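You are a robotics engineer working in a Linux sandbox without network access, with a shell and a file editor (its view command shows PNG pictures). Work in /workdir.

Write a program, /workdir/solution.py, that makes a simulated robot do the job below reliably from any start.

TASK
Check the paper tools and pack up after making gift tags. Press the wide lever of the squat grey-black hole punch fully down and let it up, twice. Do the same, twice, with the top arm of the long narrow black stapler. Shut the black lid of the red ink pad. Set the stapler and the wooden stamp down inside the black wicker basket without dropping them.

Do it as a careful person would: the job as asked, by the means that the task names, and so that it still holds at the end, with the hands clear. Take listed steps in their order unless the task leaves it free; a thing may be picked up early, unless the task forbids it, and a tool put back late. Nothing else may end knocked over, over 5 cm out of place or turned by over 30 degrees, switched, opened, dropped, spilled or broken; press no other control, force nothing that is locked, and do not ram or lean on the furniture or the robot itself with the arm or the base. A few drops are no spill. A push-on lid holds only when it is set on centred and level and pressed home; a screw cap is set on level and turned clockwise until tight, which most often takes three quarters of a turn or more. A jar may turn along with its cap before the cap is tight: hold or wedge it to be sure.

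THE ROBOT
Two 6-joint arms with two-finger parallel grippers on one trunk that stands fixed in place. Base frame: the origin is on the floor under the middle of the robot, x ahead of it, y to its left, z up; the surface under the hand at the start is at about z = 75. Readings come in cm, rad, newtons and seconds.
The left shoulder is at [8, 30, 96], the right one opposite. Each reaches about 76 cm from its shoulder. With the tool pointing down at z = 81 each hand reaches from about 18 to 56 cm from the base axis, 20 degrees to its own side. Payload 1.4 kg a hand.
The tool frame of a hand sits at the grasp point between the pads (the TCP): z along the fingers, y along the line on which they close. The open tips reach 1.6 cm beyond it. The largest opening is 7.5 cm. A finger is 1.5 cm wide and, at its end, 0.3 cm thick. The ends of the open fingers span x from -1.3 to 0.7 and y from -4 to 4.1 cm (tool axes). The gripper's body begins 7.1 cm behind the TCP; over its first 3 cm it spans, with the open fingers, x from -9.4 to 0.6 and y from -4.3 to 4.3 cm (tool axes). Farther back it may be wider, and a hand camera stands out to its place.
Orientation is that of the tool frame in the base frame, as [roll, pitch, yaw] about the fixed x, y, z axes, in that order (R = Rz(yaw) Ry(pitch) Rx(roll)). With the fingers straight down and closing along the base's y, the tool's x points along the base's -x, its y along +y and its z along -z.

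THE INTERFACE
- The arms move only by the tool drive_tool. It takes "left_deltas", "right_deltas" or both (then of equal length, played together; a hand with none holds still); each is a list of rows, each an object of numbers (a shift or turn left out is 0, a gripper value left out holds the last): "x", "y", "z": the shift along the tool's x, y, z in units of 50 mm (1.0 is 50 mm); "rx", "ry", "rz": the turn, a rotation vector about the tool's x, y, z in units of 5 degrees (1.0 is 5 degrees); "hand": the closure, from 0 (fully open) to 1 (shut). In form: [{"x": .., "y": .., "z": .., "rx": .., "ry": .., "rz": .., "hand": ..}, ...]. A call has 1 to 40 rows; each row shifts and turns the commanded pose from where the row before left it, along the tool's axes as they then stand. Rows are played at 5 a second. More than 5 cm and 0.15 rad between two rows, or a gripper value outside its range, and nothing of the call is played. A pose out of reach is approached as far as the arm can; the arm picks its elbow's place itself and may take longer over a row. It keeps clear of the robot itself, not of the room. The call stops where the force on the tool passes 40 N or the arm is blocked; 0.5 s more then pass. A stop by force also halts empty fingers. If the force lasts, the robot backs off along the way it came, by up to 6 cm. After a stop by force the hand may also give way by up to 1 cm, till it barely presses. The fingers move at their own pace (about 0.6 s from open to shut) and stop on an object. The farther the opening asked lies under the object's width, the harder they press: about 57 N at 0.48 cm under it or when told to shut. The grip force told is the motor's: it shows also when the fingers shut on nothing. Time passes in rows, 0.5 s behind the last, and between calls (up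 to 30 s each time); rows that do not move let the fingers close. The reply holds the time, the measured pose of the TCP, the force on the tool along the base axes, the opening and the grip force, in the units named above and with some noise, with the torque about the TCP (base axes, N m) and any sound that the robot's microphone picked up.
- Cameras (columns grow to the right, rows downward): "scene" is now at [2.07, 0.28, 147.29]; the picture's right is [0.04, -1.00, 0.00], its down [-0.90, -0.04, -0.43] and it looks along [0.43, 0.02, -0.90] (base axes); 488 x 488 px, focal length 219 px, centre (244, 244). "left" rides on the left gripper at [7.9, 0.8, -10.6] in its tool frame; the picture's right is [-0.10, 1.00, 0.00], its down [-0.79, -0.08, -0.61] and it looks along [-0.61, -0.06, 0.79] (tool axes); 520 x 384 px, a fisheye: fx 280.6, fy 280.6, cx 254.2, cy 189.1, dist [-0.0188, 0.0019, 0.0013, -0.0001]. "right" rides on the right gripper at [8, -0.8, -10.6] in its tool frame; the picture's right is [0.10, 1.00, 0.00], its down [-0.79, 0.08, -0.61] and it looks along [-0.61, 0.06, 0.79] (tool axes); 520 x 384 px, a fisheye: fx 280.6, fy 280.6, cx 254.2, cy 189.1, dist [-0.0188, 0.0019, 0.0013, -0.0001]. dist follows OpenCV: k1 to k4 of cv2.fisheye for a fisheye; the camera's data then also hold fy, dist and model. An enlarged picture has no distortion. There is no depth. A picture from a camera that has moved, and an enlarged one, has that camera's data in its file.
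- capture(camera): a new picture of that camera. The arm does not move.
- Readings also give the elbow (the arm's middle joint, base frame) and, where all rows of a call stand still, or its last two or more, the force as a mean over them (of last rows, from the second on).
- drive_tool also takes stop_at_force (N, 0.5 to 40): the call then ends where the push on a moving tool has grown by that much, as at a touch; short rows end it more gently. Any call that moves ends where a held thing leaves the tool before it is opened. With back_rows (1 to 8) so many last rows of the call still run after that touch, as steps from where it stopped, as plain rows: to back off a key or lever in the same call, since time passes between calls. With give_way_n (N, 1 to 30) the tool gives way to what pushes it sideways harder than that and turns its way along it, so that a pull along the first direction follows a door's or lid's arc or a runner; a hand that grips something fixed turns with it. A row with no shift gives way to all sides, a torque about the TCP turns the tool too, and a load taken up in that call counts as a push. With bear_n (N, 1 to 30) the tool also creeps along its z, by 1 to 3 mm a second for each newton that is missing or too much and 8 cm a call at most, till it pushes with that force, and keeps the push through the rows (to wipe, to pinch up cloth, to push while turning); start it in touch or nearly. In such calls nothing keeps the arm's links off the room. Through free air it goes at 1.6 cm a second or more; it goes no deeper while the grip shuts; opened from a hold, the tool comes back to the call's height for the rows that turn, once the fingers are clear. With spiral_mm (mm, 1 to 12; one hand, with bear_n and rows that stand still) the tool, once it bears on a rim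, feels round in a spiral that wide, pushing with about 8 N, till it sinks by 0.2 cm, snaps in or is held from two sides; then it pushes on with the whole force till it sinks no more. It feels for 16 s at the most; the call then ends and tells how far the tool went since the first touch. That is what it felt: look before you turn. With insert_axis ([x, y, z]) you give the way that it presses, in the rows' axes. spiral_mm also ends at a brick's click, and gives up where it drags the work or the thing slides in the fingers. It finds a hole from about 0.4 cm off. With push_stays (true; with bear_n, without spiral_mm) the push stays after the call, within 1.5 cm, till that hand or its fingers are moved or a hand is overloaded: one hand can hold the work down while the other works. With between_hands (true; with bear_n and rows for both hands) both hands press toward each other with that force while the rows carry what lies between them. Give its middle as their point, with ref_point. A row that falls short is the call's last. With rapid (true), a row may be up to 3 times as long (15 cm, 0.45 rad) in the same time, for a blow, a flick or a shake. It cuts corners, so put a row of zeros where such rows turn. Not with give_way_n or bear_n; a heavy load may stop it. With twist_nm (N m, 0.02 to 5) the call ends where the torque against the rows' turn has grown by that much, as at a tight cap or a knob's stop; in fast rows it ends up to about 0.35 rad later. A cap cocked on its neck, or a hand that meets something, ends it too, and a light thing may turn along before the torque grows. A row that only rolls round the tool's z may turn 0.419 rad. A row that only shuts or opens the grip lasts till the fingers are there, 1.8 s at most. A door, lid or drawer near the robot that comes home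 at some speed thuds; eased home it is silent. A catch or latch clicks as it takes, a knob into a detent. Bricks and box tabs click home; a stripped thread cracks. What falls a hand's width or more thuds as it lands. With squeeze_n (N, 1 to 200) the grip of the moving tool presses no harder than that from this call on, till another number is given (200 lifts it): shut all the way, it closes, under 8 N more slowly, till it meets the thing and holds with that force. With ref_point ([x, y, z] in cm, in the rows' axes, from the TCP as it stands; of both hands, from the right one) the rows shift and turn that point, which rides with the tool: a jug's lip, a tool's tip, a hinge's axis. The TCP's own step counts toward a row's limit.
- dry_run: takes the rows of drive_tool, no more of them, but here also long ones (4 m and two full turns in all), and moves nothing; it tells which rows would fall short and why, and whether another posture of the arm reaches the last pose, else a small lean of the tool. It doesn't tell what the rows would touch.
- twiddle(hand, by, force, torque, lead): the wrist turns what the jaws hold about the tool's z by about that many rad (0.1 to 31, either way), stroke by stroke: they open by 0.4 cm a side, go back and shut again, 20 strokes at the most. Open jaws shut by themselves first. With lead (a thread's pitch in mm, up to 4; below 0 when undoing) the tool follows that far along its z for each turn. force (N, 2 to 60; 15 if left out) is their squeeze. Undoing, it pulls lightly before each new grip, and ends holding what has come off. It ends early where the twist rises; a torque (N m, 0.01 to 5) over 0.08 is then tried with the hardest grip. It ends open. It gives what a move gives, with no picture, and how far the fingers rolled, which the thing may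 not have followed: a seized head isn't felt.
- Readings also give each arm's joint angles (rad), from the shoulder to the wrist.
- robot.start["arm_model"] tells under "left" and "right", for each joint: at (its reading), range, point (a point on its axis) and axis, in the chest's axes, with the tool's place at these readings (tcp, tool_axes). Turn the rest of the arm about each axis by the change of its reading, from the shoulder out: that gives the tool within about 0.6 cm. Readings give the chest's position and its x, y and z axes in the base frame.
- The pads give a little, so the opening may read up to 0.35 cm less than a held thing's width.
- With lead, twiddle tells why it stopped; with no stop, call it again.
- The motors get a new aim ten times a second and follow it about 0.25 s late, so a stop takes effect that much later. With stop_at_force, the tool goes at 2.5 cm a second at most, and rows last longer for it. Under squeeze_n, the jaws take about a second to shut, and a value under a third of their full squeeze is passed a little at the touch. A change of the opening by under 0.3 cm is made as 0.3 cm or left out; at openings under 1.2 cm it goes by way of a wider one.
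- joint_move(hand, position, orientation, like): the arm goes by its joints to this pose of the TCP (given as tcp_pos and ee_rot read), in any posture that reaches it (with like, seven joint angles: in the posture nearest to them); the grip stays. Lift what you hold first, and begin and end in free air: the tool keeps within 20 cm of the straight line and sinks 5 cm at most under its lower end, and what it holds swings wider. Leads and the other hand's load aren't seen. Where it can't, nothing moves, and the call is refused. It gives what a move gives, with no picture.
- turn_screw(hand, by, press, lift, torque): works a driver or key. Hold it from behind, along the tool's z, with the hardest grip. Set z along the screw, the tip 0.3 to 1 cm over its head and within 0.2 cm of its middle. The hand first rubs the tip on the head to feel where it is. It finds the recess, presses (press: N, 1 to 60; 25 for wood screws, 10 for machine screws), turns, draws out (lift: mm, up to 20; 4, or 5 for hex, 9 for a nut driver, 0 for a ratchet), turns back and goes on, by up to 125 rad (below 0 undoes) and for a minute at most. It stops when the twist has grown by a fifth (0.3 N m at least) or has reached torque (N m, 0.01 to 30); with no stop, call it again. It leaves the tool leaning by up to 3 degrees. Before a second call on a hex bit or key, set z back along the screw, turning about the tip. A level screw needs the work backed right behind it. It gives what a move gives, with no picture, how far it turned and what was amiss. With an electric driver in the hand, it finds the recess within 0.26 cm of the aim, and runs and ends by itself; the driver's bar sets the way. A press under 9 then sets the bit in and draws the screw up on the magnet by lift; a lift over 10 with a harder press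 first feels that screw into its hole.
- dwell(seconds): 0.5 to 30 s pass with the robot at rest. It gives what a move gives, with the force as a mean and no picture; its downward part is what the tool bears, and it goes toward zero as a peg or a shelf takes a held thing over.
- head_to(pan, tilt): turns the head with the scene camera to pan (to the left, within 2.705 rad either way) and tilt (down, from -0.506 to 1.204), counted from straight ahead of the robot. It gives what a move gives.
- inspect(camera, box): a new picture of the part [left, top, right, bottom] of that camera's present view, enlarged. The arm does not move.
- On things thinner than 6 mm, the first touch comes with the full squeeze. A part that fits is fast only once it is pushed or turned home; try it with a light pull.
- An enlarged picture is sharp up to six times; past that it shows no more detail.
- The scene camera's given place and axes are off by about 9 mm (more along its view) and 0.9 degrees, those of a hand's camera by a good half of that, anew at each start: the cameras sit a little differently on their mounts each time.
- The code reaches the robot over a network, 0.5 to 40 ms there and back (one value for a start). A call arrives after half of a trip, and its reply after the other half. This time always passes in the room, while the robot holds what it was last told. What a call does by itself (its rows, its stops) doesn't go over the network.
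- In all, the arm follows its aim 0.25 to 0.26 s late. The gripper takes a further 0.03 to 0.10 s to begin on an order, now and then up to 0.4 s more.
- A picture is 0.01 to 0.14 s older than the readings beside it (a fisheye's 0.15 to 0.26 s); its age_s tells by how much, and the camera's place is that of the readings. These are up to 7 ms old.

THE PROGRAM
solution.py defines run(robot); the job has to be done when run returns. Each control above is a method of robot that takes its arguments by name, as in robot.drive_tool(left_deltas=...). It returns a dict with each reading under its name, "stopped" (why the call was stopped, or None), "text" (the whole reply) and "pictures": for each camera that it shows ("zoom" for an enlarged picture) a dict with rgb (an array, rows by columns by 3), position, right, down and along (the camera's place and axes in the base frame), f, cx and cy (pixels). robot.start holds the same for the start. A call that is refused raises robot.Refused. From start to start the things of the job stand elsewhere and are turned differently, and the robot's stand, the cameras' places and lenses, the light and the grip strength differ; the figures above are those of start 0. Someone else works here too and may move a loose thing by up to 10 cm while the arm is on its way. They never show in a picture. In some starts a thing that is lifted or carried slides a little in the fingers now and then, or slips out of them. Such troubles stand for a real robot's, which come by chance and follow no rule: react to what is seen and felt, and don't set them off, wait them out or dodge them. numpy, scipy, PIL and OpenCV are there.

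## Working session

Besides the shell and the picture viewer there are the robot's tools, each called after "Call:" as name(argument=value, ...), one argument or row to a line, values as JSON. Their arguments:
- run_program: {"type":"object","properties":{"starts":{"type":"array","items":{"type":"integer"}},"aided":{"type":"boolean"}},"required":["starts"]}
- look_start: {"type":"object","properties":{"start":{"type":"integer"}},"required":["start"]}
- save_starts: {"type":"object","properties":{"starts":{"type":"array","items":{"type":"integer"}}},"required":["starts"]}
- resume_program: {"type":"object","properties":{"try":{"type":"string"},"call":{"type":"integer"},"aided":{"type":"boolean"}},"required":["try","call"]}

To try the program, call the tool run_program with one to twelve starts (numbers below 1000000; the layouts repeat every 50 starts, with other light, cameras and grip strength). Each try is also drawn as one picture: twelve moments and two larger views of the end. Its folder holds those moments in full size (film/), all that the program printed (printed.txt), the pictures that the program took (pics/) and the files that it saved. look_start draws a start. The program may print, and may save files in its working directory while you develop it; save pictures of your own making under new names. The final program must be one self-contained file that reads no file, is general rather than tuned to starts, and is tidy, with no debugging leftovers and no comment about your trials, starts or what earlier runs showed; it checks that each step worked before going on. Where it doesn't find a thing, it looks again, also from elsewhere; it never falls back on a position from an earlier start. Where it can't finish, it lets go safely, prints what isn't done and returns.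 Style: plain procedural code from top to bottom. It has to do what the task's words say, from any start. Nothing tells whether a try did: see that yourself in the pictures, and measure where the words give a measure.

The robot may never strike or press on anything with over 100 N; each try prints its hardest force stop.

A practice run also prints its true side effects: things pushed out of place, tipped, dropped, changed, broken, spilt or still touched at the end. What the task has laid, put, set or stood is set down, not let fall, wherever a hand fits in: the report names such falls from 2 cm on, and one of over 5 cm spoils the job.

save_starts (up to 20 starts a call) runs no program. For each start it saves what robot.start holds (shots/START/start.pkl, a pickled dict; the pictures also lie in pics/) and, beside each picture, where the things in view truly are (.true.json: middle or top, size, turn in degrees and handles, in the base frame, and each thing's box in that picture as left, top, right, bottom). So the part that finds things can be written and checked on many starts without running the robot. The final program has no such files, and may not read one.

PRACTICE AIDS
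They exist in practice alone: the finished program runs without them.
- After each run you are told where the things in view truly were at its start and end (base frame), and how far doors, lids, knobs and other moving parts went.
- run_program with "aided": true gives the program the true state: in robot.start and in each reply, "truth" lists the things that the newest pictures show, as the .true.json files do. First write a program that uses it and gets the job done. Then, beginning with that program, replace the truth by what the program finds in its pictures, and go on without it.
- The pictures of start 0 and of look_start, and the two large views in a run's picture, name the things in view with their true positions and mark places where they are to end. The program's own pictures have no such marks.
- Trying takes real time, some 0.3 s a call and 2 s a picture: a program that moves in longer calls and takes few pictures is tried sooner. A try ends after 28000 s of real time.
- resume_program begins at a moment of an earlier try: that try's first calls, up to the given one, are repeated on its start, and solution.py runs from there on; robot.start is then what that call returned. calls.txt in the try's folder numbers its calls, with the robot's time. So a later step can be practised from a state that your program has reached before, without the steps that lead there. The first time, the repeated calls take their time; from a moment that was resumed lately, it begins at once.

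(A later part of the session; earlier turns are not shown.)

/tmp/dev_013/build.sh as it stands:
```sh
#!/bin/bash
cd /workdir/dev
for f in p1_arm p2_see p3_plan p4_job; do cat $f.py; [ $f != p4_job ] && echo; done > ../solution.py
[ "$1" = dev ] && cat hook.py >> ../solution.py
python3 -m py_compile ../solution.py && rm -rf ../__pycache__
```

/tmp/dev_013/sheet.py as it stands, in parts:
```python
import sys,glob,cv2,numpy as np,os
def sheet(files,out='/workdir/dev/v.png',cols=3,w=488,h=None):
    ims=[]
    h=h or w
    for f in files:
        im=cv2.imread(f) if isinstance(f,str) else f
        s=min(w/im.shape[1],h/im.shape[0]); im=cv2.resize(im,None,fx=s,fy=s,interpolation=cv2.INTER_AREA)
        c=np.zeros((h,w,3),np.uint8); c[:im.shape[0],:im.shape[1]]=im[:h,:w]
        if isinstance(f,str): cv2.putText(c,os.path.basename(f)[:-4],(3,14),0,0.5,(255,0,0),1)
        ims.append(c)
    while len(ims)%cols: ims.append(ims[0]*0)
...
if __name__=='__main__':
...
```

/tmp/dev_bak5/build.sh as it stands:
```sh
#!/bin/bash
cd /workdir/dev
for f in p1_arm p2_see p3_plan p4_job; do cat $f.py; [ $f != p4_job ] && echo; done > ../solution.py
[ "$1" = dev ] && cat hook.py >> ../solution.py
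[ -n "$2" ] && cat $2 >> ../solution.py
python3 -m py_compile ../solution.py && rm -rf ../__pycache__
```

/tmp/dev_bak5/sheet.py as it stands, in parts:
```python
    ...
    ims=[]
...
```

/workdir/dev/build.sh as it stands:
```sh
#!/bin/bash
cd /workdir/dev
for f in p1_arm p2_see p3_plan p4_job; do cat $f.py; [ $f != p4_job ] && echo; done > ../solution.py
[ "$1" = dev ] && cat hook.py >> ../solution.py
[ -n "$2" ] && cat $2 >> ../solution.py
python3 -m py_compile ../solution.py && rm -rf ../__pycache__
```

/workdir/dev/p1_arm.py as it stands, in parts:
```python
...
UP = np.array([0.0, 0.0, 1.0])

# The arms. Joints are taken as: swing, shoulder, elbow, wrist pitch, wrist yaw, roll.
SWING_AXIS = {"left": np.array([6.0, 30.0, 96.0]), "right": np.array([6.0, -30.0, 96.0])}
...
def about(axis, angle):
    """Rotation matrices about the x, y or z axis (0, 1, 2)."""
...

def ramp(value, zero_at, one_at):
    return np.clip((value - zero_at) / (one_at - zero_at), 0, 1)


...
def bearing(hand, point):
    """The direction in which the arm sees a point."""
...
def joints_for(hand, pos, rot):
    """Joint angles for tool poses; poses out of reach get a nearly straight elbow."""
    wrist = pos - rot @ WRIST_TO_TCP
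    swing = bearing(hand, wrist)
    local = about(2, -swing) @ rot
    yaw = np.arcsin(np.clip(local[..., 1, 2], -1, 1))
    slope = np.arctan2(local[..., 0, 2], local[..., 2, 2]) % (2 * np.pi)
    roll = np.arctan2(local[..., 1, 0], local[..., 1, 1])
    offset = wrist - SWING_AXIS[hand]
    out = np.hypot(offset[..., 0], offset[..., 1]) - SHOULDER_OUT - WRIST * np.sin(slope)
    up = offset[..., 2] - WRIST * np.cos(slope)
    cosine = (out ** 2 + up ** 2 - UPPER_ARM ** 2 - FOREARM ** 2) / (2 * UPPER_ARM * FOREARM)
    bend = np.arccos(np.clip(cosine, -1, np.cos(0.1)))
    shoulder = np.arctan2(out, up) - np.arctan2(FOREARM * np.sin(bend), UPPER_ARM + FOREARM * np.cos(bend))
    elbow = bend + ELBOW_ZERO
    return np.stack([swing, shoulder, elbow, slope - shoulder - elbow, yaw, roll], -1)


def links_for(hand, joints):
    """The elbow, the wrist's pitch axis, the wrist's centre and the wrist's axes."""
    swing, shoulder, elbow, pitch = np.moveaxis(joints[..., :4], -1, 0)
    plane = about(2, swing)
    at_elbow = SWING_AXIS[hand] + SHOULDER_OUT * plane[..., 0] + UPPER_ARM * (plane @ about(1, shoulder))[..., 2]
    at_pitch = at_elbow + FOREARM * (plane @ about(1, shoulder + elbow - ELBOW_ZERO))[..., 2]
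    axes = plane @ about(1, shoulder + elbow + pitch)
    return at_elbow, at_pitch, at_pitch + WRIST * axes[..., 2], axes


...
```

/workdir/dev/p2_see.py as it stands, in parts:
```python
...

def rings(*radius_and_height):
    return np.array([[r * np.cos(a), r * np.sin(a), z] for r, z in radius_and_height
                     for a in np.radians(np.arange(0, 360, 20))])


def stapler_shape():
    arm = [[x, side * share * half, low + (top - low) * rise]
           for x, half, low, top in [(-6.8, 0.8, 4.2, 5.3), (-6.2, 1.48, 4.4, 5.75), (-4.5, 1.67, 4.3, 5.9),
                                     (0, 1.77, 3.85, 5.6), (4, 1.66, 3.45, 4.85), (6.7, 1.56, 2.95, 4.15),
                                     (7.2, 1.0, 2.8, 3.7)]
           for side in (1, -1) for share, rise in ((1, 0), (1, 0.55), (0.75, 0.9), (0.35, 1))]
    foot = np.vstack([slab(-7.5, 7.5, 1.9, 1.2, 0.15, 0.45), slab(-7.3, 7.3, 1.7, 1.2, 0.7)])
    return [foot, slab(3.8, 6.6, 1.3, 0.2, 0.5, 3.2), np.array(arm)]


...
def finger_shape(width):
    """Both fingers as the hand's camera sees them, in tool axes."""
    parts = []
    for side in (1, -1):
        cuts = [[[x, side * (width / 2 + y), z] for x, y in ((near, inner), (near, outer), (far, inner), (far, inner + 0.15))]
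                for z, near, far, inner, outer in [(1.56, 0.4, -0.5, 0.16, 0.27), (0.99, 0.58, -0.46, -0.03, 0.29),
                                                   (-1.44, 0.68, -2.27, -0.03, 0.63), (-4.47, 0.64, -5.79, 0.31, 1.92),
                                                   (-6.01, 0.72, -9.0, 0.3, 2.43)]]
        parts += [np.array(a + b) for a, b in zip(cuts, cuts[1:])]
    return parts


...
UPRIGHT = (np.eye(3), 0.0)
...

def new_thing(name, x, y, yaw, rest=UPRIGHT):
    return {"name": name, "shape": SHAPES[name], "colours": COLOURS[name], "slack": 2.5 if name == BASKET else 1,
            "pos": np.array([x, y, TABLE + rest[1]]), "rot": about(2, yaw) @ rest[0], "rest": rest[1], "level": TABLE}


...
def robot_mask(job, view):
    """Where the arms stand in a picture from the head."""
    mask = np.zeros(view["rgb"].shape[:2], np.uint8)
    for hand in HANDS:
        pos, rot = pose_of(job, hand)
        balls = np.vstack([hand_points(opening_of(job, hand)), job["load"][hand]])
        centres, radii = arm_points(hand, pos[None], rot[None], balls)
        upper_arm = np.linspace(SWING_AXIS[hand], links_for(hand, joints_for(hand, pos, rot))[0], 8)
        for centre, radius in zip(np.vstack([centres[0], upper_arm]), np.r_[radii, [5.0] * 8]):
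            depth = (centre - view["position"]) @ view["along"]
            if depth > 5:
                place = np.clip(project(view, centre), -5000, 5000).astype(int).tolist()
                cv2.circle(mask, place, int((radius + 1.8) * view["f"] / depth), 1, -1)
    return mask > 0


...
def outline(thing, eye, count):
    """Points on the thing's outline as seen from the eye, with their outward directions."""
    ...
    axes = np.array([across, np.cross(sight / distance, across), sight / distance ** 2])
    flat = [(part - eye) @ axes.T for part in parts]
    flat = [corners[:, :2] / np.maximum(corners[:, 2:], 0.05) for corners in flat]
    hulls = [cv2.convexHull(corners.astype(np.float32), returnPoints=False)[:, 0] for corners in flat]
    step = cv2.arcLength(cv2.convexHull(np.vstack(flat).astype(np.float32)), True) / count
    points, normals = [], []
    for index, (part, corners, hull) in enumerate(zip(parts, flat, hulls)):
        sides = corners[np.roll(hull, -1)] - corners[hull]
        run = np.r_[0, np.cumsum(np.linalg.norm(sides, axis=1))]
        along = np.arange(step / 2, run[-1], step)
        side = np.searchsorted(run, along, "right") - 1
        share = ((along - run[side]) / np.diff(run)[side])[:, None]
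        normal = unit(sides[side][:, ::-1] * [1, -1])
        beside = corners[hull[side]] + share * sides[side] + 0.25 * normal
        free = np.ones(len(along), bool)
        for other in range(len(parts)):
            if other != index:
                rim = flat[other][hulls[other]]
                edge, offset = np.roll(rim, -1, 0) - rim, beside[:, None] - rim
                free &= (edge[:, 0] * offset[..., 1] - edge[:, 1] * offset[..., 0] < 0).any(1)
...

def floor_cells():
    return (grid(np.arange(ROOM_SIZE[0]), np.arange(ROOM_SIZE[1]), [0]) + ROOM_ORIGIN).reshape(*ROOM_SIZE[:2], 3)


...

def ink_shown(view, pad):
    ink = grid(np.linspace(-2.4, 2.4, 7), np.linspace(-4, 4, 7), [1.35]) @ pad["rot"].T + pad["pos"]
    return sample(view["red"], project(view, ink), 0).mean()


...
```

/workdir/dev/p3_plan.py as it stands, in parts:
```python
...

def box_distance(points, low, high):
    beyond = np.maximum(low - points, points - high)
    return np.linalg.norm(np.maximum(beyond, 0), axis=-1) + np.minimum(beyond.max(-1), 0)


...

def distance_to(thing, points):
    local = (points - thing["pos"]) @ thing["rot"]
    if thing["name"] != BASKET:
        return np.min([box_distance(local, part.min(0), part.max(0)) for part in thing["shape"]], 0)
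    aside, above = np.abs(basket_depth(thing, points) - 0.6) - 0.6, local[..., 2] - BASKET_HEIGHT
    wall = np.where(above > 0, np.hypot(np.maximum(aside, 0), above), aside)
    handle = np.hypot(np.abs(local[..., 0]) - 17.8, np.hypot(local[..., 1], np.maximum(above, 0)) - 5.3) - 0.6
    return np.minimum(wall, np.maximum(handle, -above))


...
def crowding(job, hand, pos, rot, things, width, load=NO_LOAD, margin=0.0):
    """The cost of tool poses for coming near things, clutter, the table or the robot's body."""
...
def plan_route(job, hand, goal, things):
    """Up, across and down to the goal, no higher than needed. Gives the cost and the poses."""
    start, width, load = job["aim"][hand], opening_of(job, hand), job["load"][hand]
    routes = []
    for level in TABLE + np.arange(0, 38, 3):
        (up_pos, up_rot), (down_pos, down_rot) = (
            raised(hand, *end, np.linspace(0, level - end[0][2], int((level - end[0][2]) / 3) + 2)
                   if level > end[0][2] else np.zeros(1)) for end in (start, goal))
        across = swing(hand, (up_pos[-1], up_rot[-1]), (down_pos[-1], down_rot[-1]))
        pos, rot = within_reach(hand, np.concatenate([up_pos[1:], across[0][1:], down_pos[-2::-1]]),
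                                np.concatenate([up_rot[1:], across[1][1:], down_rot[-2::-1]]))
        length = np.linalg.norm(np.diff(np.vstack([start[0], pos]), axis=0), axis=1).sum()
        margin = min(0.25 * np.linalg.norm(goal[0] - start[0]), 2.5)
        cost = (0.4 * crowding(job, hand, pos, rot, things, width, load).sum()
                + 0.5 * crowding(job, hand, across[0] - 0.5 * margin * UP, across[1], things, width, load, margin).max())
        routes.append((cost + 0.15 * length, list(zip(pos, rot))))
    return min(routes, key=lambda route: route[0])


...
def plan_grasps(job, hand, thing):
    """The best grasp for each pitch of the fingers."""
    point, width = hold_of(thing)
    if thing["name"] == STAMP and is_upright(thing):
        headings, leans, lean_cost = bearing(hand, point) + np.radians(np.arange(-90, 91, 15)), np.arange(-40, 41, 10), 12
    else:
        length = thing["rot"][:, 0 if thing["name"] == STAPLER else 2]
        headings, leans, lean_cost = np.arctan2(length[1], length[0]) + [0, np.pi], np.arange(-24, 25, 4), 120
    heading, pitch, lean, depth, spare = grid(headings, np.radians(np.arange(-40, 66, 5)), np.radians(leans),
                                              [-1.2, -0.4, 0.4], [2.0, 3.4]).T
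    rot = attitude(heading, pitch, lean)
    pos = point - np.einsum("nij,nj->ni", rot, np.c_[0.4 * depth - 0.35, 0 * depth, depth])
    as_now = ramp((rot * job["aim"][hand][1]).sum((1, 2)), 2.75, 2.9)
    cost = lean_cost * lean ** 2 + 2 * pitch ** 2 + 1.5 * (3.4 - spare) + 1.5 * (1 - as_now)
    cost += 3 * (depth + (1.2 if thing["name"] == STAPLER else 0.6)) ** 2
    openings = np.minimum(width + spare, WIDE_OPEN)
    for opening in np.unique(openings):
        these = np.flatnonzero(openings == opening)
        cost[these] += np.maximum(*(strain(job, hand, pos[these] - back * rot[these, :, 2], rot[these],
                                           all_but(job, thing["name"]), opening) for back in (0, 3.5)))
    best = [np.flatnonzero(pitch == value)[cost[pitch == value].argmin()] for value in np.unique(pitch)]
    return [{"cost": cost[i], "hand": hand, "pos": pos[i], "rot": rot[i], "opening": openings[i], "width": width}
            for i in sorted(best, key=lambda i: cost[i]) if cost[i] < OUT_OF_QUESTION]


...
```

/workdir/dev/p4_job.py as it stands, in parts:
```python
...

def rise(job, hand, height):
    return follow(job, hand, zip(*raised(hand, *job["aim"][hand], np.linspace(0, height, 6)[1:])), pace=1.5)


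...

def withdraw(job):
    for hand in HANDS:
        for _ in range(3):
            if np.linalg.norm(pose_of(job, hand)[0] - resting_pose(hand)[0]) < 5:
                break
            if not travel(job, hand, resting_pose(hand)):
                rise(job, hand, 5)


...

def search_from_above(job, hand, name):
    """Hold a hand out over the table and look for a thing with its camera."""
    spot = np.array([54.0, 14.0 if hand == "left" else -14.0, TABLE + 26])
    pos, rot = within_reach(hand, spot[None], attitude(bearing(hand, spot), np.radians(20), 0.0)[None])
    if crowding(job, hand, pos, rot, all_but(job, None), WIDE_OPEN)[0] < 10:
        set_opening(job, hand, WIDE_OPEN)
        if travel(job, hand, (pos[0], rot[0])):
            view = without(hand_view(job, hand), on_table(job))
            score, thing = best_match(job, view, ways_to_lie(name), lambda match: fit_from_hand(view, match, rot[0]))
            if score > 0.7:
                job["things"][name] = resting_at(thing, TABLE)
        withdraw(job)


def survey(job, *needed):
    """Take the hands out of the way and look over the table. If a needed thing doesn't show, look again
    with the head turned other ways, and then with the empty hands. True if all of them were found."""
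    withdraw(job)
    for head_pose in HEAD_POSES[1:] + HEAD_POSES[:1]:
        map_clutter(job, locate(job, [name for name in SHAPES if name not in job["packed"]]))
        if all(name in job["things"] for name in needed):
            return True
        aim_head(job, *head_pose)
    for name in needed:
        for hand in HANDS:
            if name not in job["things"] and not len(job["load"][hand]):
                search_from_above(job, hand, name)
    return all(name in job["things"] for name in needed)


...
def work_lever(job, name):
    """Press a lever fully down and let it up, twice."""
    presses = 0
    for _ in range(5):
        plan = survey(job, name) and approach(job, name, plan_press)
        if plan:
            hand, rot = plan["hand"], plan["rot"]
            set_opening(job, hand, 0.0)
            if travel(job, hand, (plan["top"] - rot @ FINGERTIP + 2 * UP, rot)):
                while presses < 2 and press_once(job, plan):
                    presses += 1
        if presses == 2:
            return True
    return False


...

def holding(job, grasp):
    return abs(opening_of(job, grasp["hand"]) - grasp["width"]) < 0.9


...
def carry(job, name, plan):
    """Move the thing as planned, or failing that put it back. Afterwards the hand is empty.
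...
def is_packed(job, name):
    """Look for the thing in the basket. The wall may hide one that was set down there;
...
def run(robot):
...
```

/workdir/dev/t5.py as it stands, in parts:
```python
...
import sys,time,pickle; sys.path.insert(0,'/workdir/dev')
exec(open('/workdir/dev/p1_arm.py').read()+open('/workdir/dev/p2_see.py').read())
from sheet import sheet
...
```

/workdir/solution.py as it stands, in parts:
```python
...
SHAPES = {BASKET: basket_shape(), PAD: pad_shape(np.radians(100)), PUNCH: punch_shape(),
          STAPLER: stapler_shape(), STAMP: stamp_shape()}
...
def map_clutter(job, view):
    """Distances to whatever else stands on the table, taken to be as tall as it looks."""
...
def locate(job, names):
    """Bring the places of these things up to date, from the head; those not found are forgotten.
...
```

```bash
cd /workdir; for s in 21 10; do echo "== $s"; grep -v -E 'insp|locate' runs/023_start$s/log.txt | cut -c1-150 | tail -48; done
```

```text
== 21
17 mount {left: ((0.34),[0.2,0.2,-1.1]),right: ((0.47),[-0.6,0,-0.4])}
43 sight 22 left apler[-0.4,0.9]4 z -0.6 0.89 mount 0.44
48 sight 26 left apler[-0.5,0.6]4 z -0.2 0.92 mount 0.48
48 plan 26 stapler (left,(3.3),35,True)
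54 check 31 True apler[-0.5,0.6]4 [0.1,0,0.2]
61 pick 35 stapler True w 3.5 [38.7,-5.2,78.1] 4
64   SND 37 thud,thud
66 DROP 38 stapler [39.7,-5.7,95.1] -> [38.8,-5.3,76.6] -45.0 0
66 down 38 False True F [2,-2,-2] w 0.0 None [75,78.2] 0 -0.0
83 inbasket 45 None
108 sight 52 left apler[-0.8,0.7]4 z -0.2 0.93 mount 0.48
112 sight 56 left apler[-0.5,1]5 z -0.2 0.91 mount 0.48
112 plan 56 stapler (left,(5.0),25,True)
120 check 62 True apler[-0.5,1]5 [0.3,-0.4,0.2]
128 pick 68 stapler True w 3.54 [37.8,-4.1,78.2] 4
147    lower True [0.5,-0.2,-0] [-0.6/6.7/-2N/3.4,-0.2/4.9/-0N/1.6,-0.2/4.1/-1N/0.7,0.3/3.8/2N/0.6,1.0/3.7/4N/0.6,0.3/3.7/1N/0.6]
147 down 78 True True F [-1,0,1] w 3.52 apler[-0.7,0.4]4 [75.6,78.8] 0 -0.0
162 inbasket 84 apler[-0.7,-2]-0
190 above 100 left stamp[1,-0.4]2 0.78
203   ROUTE 101 right 36.5
217 sight 105 right stamp[-0.2,-0.6]-0 z -0.6 0.92 mount 0.47
217 plan 105 stamp (right,(24.7),33,False)
227   ROUTE 106 right 39.1
232 check 111 True stamp[-0.2,-0.6]-0 [0.5,0.1,-0]
235   MOVED boo stamp [59.7,-10.9,78.6] -50.0 -> [60.6,-10.3,78.9] -22.0 tilt 22 call 114
239 pick 115 stamp True w 2.64 [59.8,-10.8,80.6] 20
239   ROUTE 115 right 51.9
243   SND 117 thud
246 DROP 118 stamp [33.9,-7.6,86.7] -> [30.6,-6,1.5] 108.0 92
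246 down 118 False False F [0,0,-2] w 0.0 None [-0.2,3.3] 92 -0.0
258 inbasket 124 None
288 above 142 left None 0.65
308 above 147 right None 0.51
344 above 167 left None 0.63
361 above 172 right None 0
398 above 193 left None 0.62
416 above 198 right None 0.48
447 above 216 left None 0.64
467 above 221 right None 0.54
498 above 240 left None 0.65
517 above 245 right None 0.53
548 above 263 left None 0.63
568 above 268 right None 0.53
568 end calls 268 wall 603
== 10
105 check 58 False apler[4.6,4.9]-21 False
105 pick 58 stapler False w 6.86 [39.9,-1.6,76.6] 0
116 inbasket 62 None
139 sight 70 left apler[-0.5,-1.1]2 z 0.6 0.85 mount 0.54
139 plan 70 stapler (left,(1.4),9,True)
145 check 75 True apler[-0.5,-1.1]2 [0,0.2,0.1]
152 pick 79 stapler True w 3.47 [39.3,-1.1,78.2] 4
179    lower True [0.2,-0.1,0.5] [0.2/4.9/-1N/1.1,0.5/4.4/2N/0.6,1.2/4.3/5N/0.6,1.9/4.2/11N/0.6,0.7/4.3/3N/0.6]
179 down 89 True True F [-2,-1,3] w 3.47 apler[0,0.4]2 [75.6,78.8] 0 0.1
187 inbasket 94 apler[-0.2,-1.2]0
213 sight 100 left stamp[-0.6,-0.9]0 z 1.1 0.95 mount 0.54
213 plan 100 stamp (left,(4.5),39,True)
221 check 106 True stamp[-0.6,-0.9]0 [0.1,0.2,0.1]
230 pick 112 stamp True w 2.57 [58.3,-5.2,80.6] 2
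234   SND 114 thud
236 DROP 115 stamp [58.9,-3.4,101.9] -> [58,-13,77.1] 149.0 106
236 down 115 False True F [-3,2,-2] w 0.0 None [73.6,80.5] 106 -0.0
251 inbasket 122 None
278 sight 132 right stamp[2.9,-1.7]1LYING z -0.4 0.79 mount 0.42
278 plan 132 stamp (right,(34.1),50,False)
292 check 137 True stamp[2.9,-1.7]1LYING [-0,-0,0.1]
298 pick 141 stamp True w 3.12 [57.5,-13.2,79.3] 105
312    lower True [0.5,0.6,0.2] [0.3/3.9/2N/-0.4,0.2/3.0/1N/-1.2,1.0/3.0/4N/-1.3,1.7/3.0/5N/-1.5,0.6/3.0/-0N/-1.4]
312 down 147 True False F [-0,1,-0] w 3.12 stamp[-0.3,2.3]24LYING [73.6,80.9] 106 -0.0
326 inbasket 153 None
365 sight 167 left stamp[-1.7,2.5]1LYING z 0.7 0.9 mount 0.54
365 plan 167 stamp (left,(21.4),19,False)
380 check 172 True stamp[-1.7,2.5]1LYING [0.4,0.1,0.1]
383   MOVED boo stamp [36,3.8,77.1] -90.0 -> [35.5,3.7,77.1] -93.0 tilt 106 call 175
386 pick 176 stamp True w 3.12 [35.2,4.1,80] 106
395    lower True [0.4,-0.2,0.8] [0.5/3.5/1N/-0.9,0.8/3.0/2N/-1.4,1.6/3.0/6N/-1.4,2.3/2.9/7N/-1.4,0.8/3.0/2N/-1.4]
395 down 182 True False F [-0,-1,2] w 3.12 stamp[-0.4,2.7]4LYING [73.6,80.6] 106 -0.0
410 inbasket 188 None
442 sight 193 right stamp[0.6,3.2]0LYING z 0.3 0.89 mount 0.42
442 plan 193 stamp (right,(22.9),9,False)
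460 check 198 True stamp[0.6,3.2]0LYING [0.1,-0.2,0.4]
465 pick 201 stamp True w 3.12 [33.7,0.4,79.6] 104
478    lower True [0.3,0.6,0.7] [0.7/4.6/1N/0.2,0.5/3.6/1N/-0.8,0.8/3.1/4N/-1.3,1.6/3.0/6N/-1.3,2.3/3.0/10N/-1.3,0.8/3.1/3N/-1.3]
478 down 211 True False F [-0,-1,3] w 3.12 stamp[-2,2.1]4LYING [73.7,80.6] 104 -0.0
492 inbasket 217 None
518 sight 224 left stamp[-2.6,1.9]-0LYING z 0.6 0.91 mount 0.54
518 plan 224 stamp (left,(8.4),15,True)
526 check 230 True stamp[-2.6,1.9]-0LYING [0,0,0.1]
531 pick 233 stamp True w 3.12 [32.9,1.4,79.9] 107
551    lower True [0.1,-0,0.4] [0.6/5.9/1N/1.8,0.7/3.8/1N/-0.2,0.9/3.2/4N/-0.8,1.7/3.2/7N/-0.8,2.4/3.1/11N/-0.8,0.9/3.3/2N/-0.8]
551 down 242 True True F [0,-0,2] w 3.12 stamp[-0.2,3.4]-4LYING [74.2,81.2] 105 -0.0
562 inbasket 247 stamp[-0.3,2]-2LYING
562 end calls 247 wall 658
```

```bash
cd /workdir; grep -v -E 'insp|locate' runs/023_start22/log.txt | cut -c1-150 | head -16; echo; grep -v -E 'insp|locate' runs/023_start1/log.txt | cut -c1-150 | grep -E 'DROP|pick|down|plan|above|MOVED'; ls runs/023_start21/*.jpg | head -30 | xargs -n1 basename | tr '\n' ' '; C=2 W=640 H=473 python3 dev/sheet.py runs/023_start21/v100_above.jpg runs/023_start21/v105_hand.jpg runs/023_start21/v111_chk.jpg runs/023_start21/v018_head.jpg 2>&1 | tail -1
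```

```text
17 mount {left: ((0.57),[0.3,-0.2,0]),right: ((0.39),[1,-0.5,0.2])}
45 sight 23 left apler[-0,-0.9]-1 z 0.6 0.85 mount 0.57
49 sight 27 left apler[-0,-0.9]-1 z 0.7 0.9 mount 0.57
49 plan 27 stapler (left,(3.3),15,True)
55 check 32 True apler[-0,-0.9]-1 [0.1,0.3,0.2]
61 pick 36 stapler True w 3.46 [41.4,-2.4,77.9] 3
72   SND 39 thud,thud
75 DROP 40 stapler [43.1,31.6,102] -> [42.9,30.8,77.2] 96.0 0
75 down 40 False True F [-3,-0,-2] w 0.0 None [75.6,78.8] 0 -0.0
84 inbasket 47 apler[-0.2,-0.7]1
94 sight 53 left apler[0.1,-0.4]-0 z 0.9 0.77 mount 0.57
94 plan 53 stapler (left,(0.0),0,True)
99 check 58 True apler[0.1,-0.4]-0 [-0.1,0.1,0.1]
106 pick 62 stapler True w 3.42 [42,30.7,79.6] 2
118    lower True [0.1,-0.1,0.4] [0.0/4.7/-0N/1.0,0.4/4.3/3N/0.6,1.1/4.2/7N/0.6,1.8/4.2/12N/0.6,0.7/4.3/4N/0.6]
118 down 71 True True F [1,0,4] w 3.42 apler[-0,-0.3]-1 [75.6,78.8] 0 -0.0

39 plan 22 stapler (left,(1.7),25,True)
52 pick 32 stapler True w 3.46 [56.8,9,78.7] 3
63 DROP 35 stapler [53,43.6,103.4] -> [50.6,44.6,77.2] 61.0 0
63 down 35 False True F [-3,-2,-2] w 0.0 None [75.6,78.8] 0 -0.0
78 plan 46 stapler (left,(9.3),8,True)
90 pick 54 stapler True w 3.5 [50,44.6,79.3] 2
117 down 65 True True F [-1,0,4] w 3.5 apler[-0,-0.3]-3 [75.6,78.9] 2 -0.0
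154 above 85 left stamp[-0.1,-1.1]-2 0.96
206 plan 94 stamp (right,(15.1),60,False)
233   MOVED boo stamp [70.1,-1.7,78.6] 71.0 -> [70.1,-1.2,78.7] 71.0 tilt 0 call 105
237 pick 106 stamp True w 2.74 [69.5,-1.6,80.1] 3
245 DROP 109 stamp [40.6,12.3,82.3] -> [42.6,11.6,78.6] 100.0 0
245 down 109 False False F [2,3,-0] w 2.72 None [75,82.2] 0 -0.0
255 down 116 True False F [2,2,-1] w 2.75 stamp[-2.8,-0.2]5 [75,82.3] 1 -0.0
294 plan 128 stamp (left,(2.0),29,True)
309 pick 138 stamp True w 2.75 [42.7,12.9,81.3] 2
330 down 148 True True F [-1,-1,2] w 2.75 stamp[-0.4,-0.6]-1 [75.6,82.8] 0 -0.0
v017_head.jpg v022_hand.jpg v026_hand.jpg v031_chk.jpg v044_head.jpg v047_head.jpg v052_hand.jpg v056_hand.jpg v062_chk.jpg v070_head.jpg v083_head.jpg v085_head.jpg v088_head.jpg v091_head.jpg v100_above.jpg v105_hand.jpg v111_chk.jpg v123_head.jpg v126_head.jpg v131_head.jpg v135_head.jpg v142_above.jpg v147_above.jpg v149_head.jpg v154_head.jpg v158_head.jpg v167_above.jpg v172_above.jpg v174_head.jpg v179_head.jpg AttributeError: 'NoneType' object has no attribute 'shape'
```

```bash
cd /workdir; C=2 W=640 H=473 python3 dev/sheet.py runs/023_start21/v100_above.jpg runs/023_start21/v105_hand.jpg runs/023_start21/v111_chk.jpg runs/023_start21/v085_head.jpg
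```

```text
(no output)
```

View /workdir/dev/v.png

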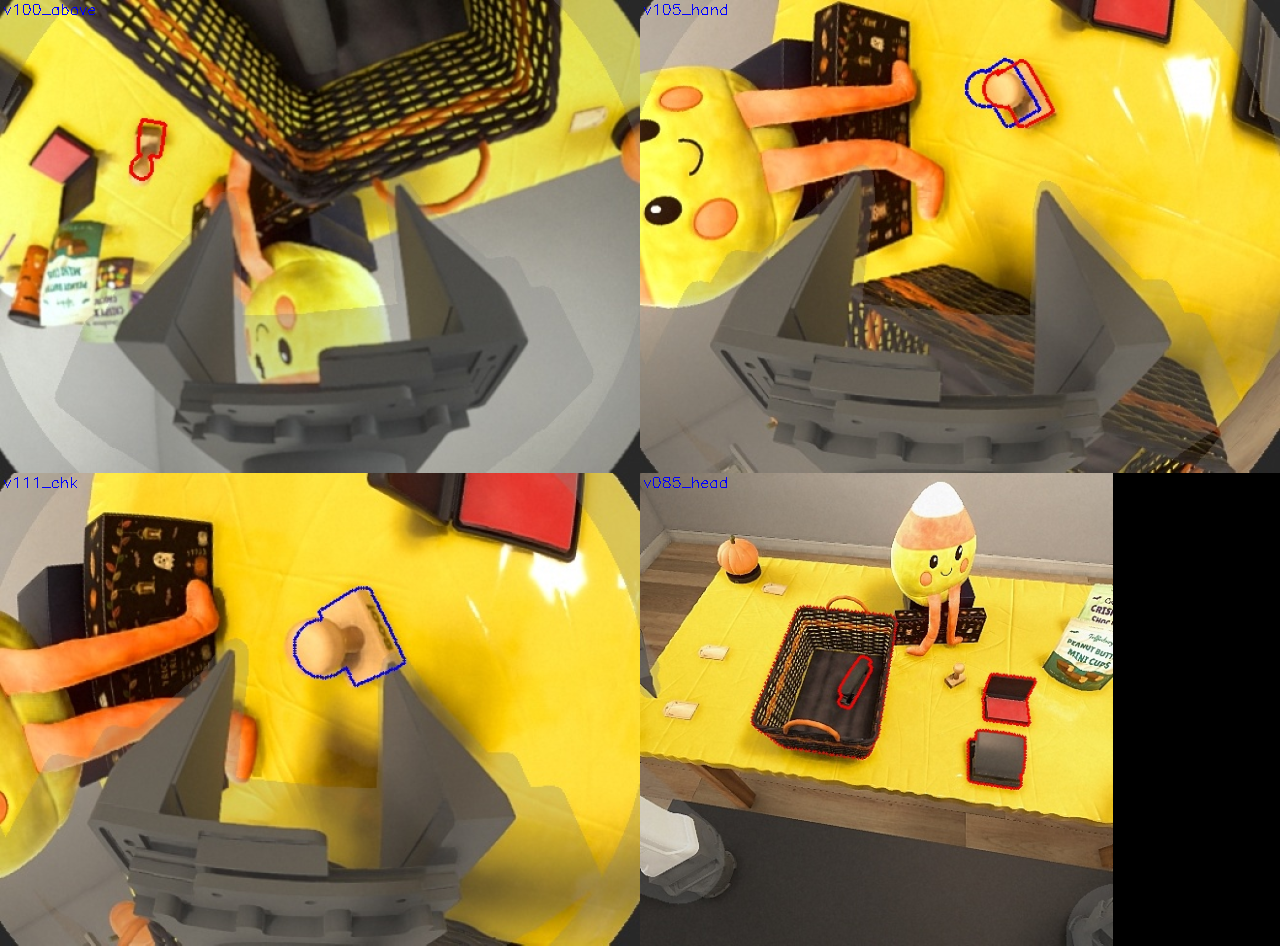

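```bash
cd /workdir; python3 - <<'E'
p='dev/p4_job.py'; s=open(p).read()
def rep(a,b):
    global s
    assert s.count(a)==1,(s.count(a),a); s=s.replace(a,b)
rep('''        map_clutter(job, locate(job, [name for name in SHAPES if name not in job["packed"]]))
        if all''','''        view = locate(job, [name for name in SHAPES if name not in job["packed"]])
        map_clutter(job, view)
        if all''')
rep('''                search_from_above(job, hand, name)
    return all''','''                search_from_above(job, hand, name)
    map_clutter(job, view)
    return all''')
rep('''        if plan:
            set_in = carry(job, name, plan)
            if is_packed(job, name) and set_in:
                return True
''','''        set_in = plan and carry(job, name, plan)
        left_on_table = name in job["things"] and name not in job["packed"]
        if not left_on_table and is_packed(job, name) and set_in:
            return True
''')
open(p,'w').write(s)
E
dev/build.sh; awk 'length>120{print FILENAME": "FNR": "length": "$0}' dev/p[1-4]_*.py; python3 - <<'E'
import ast,re
src=open('/workdir/solution.py').read(); t=ast.parse(src)
names=[n.name for n in t.body if isinstance(n,ast.FunctionDef)]+[x.id for n in t.body if isinstance(n,ast.Assign) for tg in n.targets for x in ast.walk(tg) if isinstance(x,ast.Name)]
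print('unused',[n for n in names if len(re.findall(r'\b'+n+r'\b',src))<2])
for f in [n for n in ast.walk(t) if isinstance(n,ast.FunctionDef)]:
    st={x.id for x in ast.walk(f) if isinstance(x,ast.Name) and isinstance(x.ctx,ast.Store)}|{a.arg for a in f.args.args}
    ld={x.id for x in ast.walk(f) if isinstance(x,ast.Name) and isinstance(x.ctx,ast.Load)}
    if st-ld-{'_'}: print(f.name,'unused',st-ld-{'_'})
    sh=st&set(names)
    if sh: print(f.name,'shadows',sh)
print(len(src.splitlines()))
E
```

```text
dev/p2_see.py: 61: 126:         cuts = [[[x, side * (width / 2 + y), z] for x, y in ((near, inner), (near, outer), (far, inner), (far, inner + 0.15))]
dev/p3_plan.py: 96: 121:                 + 0.5 * crowding(job, hand, across[0] - 0.5 * margin * UP, across[1], things, width, load, margin).max())
dev/p3_plan.py: 188: 122:         headings, leans, lean_cost = bearing(hand, point) + np.radians(np.arange(-90, 91, 15)), np.arange(-40, 41, 10), 12
unused []
joints_for shadows {'swing'}
links_for shadows {'swing'}
stapler_shape shadows {'rise'}
outline shadows {'run'}
1456
```

```bash
cd /workdir; python3 - <<'E'
def edit(p,pairs):
    s=open(p).read()
    for a,b in pairs:
        assert s.count(a)==1,(p,s.count(a),a); s=s.replace(a,b)
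    open(p,'w').write(s)
edit('dev/p1_arm.py',[
('Joints are taken as: swing, shoulder,','Joints are taken as: slew, shoulder,'),
('''    swing = bearing(hand, wrist)
    local = about(2, -swing) @ rot''','''    slew = bearing(hand, wrist)
    local = about(2, -slew) @ rot'''),
('np.stack([swing, shoulder,','np.stack([slew, shoulder,'),
('''    swing, shoulder, elbow, pitch = np.moveaxis(joints[..., :4], -1, 0)
    plane = about(2, swing)''','''    slew, shoulder, elbow, pitch = np.moveaxis(joints[..., :4], -1, 0)
    plane = about(2, slew)'''),
('''def ramp(value, zero_at, one_at):
''','''def ramp(value, zero_at, one_at):
    """A soft threshold that runs from 0 to 1 between two values."""
'''),
])
edit('dev/p2_see.py',[
('low + (top - low) * rise]','low + (top - low) * level]'),
('for share, rise in ((1, 0)','for share, level in ((1, 0)'),
('''        cuts = [[[x, side * (width / 2 + y), z] for x, y in ((near, inner), (near, outer), (far, inner), (far, inner + 0.15))]
                for z, near, far, inner, outer in [(1.56, 0.4, -0.5, 0.16, 0.27), (0.99, 0.58, -0.46, -0.03, 0.29),
                                                   (-1.44, 0.68, -2.27, -0.03, 0.63), (-4.47, 0.64, -5.79, 0.31, 1.92),
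                                                   (-6.01, 0.72, -9.0, 0.3, 2.43)]]
''','''        cuts = [[[x, side * (width / 2 + y), z]
                 for x, y in ((near, inner), (near, outer), (far, inner), (far, inner + 0.15))]
                for z, near, far, inner, outer in sections]
'''),
('''    parts = []
    for side in (1, -1):
        cuts''','''    sections = [(1.56, 0.4, -0.5, 0.16, 0.27), (0.99, 0.58, -0.46, -0.03, 0.29), (-1.44, 0.68, -2.27, -0.03, 0.63),
                (-4.47, 0.64, -5.79, 0.31, 1.92), (-6.01, 0.72, -9.0, 0.3, 2.43)]
    parts = []
    for side in (1, -1):
        cuts'''),
('''        run = np.r_[0, np.cumsum(np.linalg.norm(sides, axis=1))]
        along = np.arange(step / 2, run[-1], step)
        side = np.searchsorted(run, along, "right") - 1
        share = ((along - run[side]) / np.diff(run)[side])[:, None]''','''        marks = np.r_[0, np.cumsum(np.linalg.norm(sides, axis=1))]
        along = np.arange(step / 2, marks[-1], step)
        side = np.searchsorted(marks, along, "right") - 1
        share = ((along - marks[side]) / np.diff(marks)[side])[:, None]'''),
('''def rings(*radius_and_height):
''','''def rings(*radius_and_height):
    """Level circles round the z axis."""
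'''),
('''def new_thing(name, x, y, yaw, rest=UPRIGHT):
''','''def new_thing(name, x, y, yaw, rest=UPRIGHT):
    """A thing on the table. Its slack tells how loosely the model follows the real outline."""
'''),
('''def ink_shown(view, pad):
''','''def ink_shown(view, pad):
    """The share of the pad's cushion that shows red."""
'''),
('''def floor_cells():
''','''def floor_cells():
    """The grid's lowest layer of cells, as points."""
'''),
])
edit('dev/p3_plan.py',[
('''        cost = (0.4 * crowding(job, hand, pos, rot, things, width, load).sum()
                + 0.5 * crowding(job, hand, across[0] - 0.5 * margin * UP, across[1], things, width, load, margin).max())
''','''        sagging = across[0] - 0.5 * margin * UP
        cost = (0.4 * crowding(job, hand, pos, rot, things, width, load).sum()
                + 0.5 * crowding(job, hand, sagging, across[1], things, width, load, margin).max())
'''),
('''        headings, leans, lean_cost = bearing(hand, point) + np.radians(np.arange(-90, 91, 15)), np.arange(-40, 41, 10), 12
''','''        headings = bearing(hand, point) + np.radians(np.arange(-90, 91, 15))
        leans, lean_cost = np.arange(-40, 41, 10), 12
'''),
('''        headings, leans, lean_cost = np.arctan2(length[1], length[0]) + [0, np.pi], np.arange(-24, 25, 4), 120
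''','''        headings = np.arctan2(length[1], length[0]) + [0, np.pi]
        leans, lean_cost = np.arange(-24, 25, 4), 120
'''),
('''def box_distance(points, low, high):
''','''def box_distance(points, low, high):
    """How far points lie outside a box; below 0 within it."""
'''),
('''def distance_to(thing, points):
''','''def distance_to(thing, points):
    """How far points lie from a thing; for the basket, from its walls and handles."""
'''),
])
edit('dev/p4_job.py',[
('''def rise(job, hand, height):
''','''def rise(job, hand, height):
    """Take the tool straight up, as nearly as the arm can."""
'''),
('''def withdraw(job):
''','''def withdraw(job):
    """Bring both hands to their resting poses."""
'''),
('''def holding(job, grasp):
''','''def holding(job, grasp):
    """Whether the shut fingers stand as far apart as the thing is wide."""
'''),
])
E
sed -i 's/SWING_AXIS/SLEW_AXIS/g' dev/p[1-4]_*.py dev/t*.py
dev/build.sh dev; awk 'length>120{print FILENAME": "FNR": "length}' dev/p[1-4]_*.py
```

```text
(no output)
```

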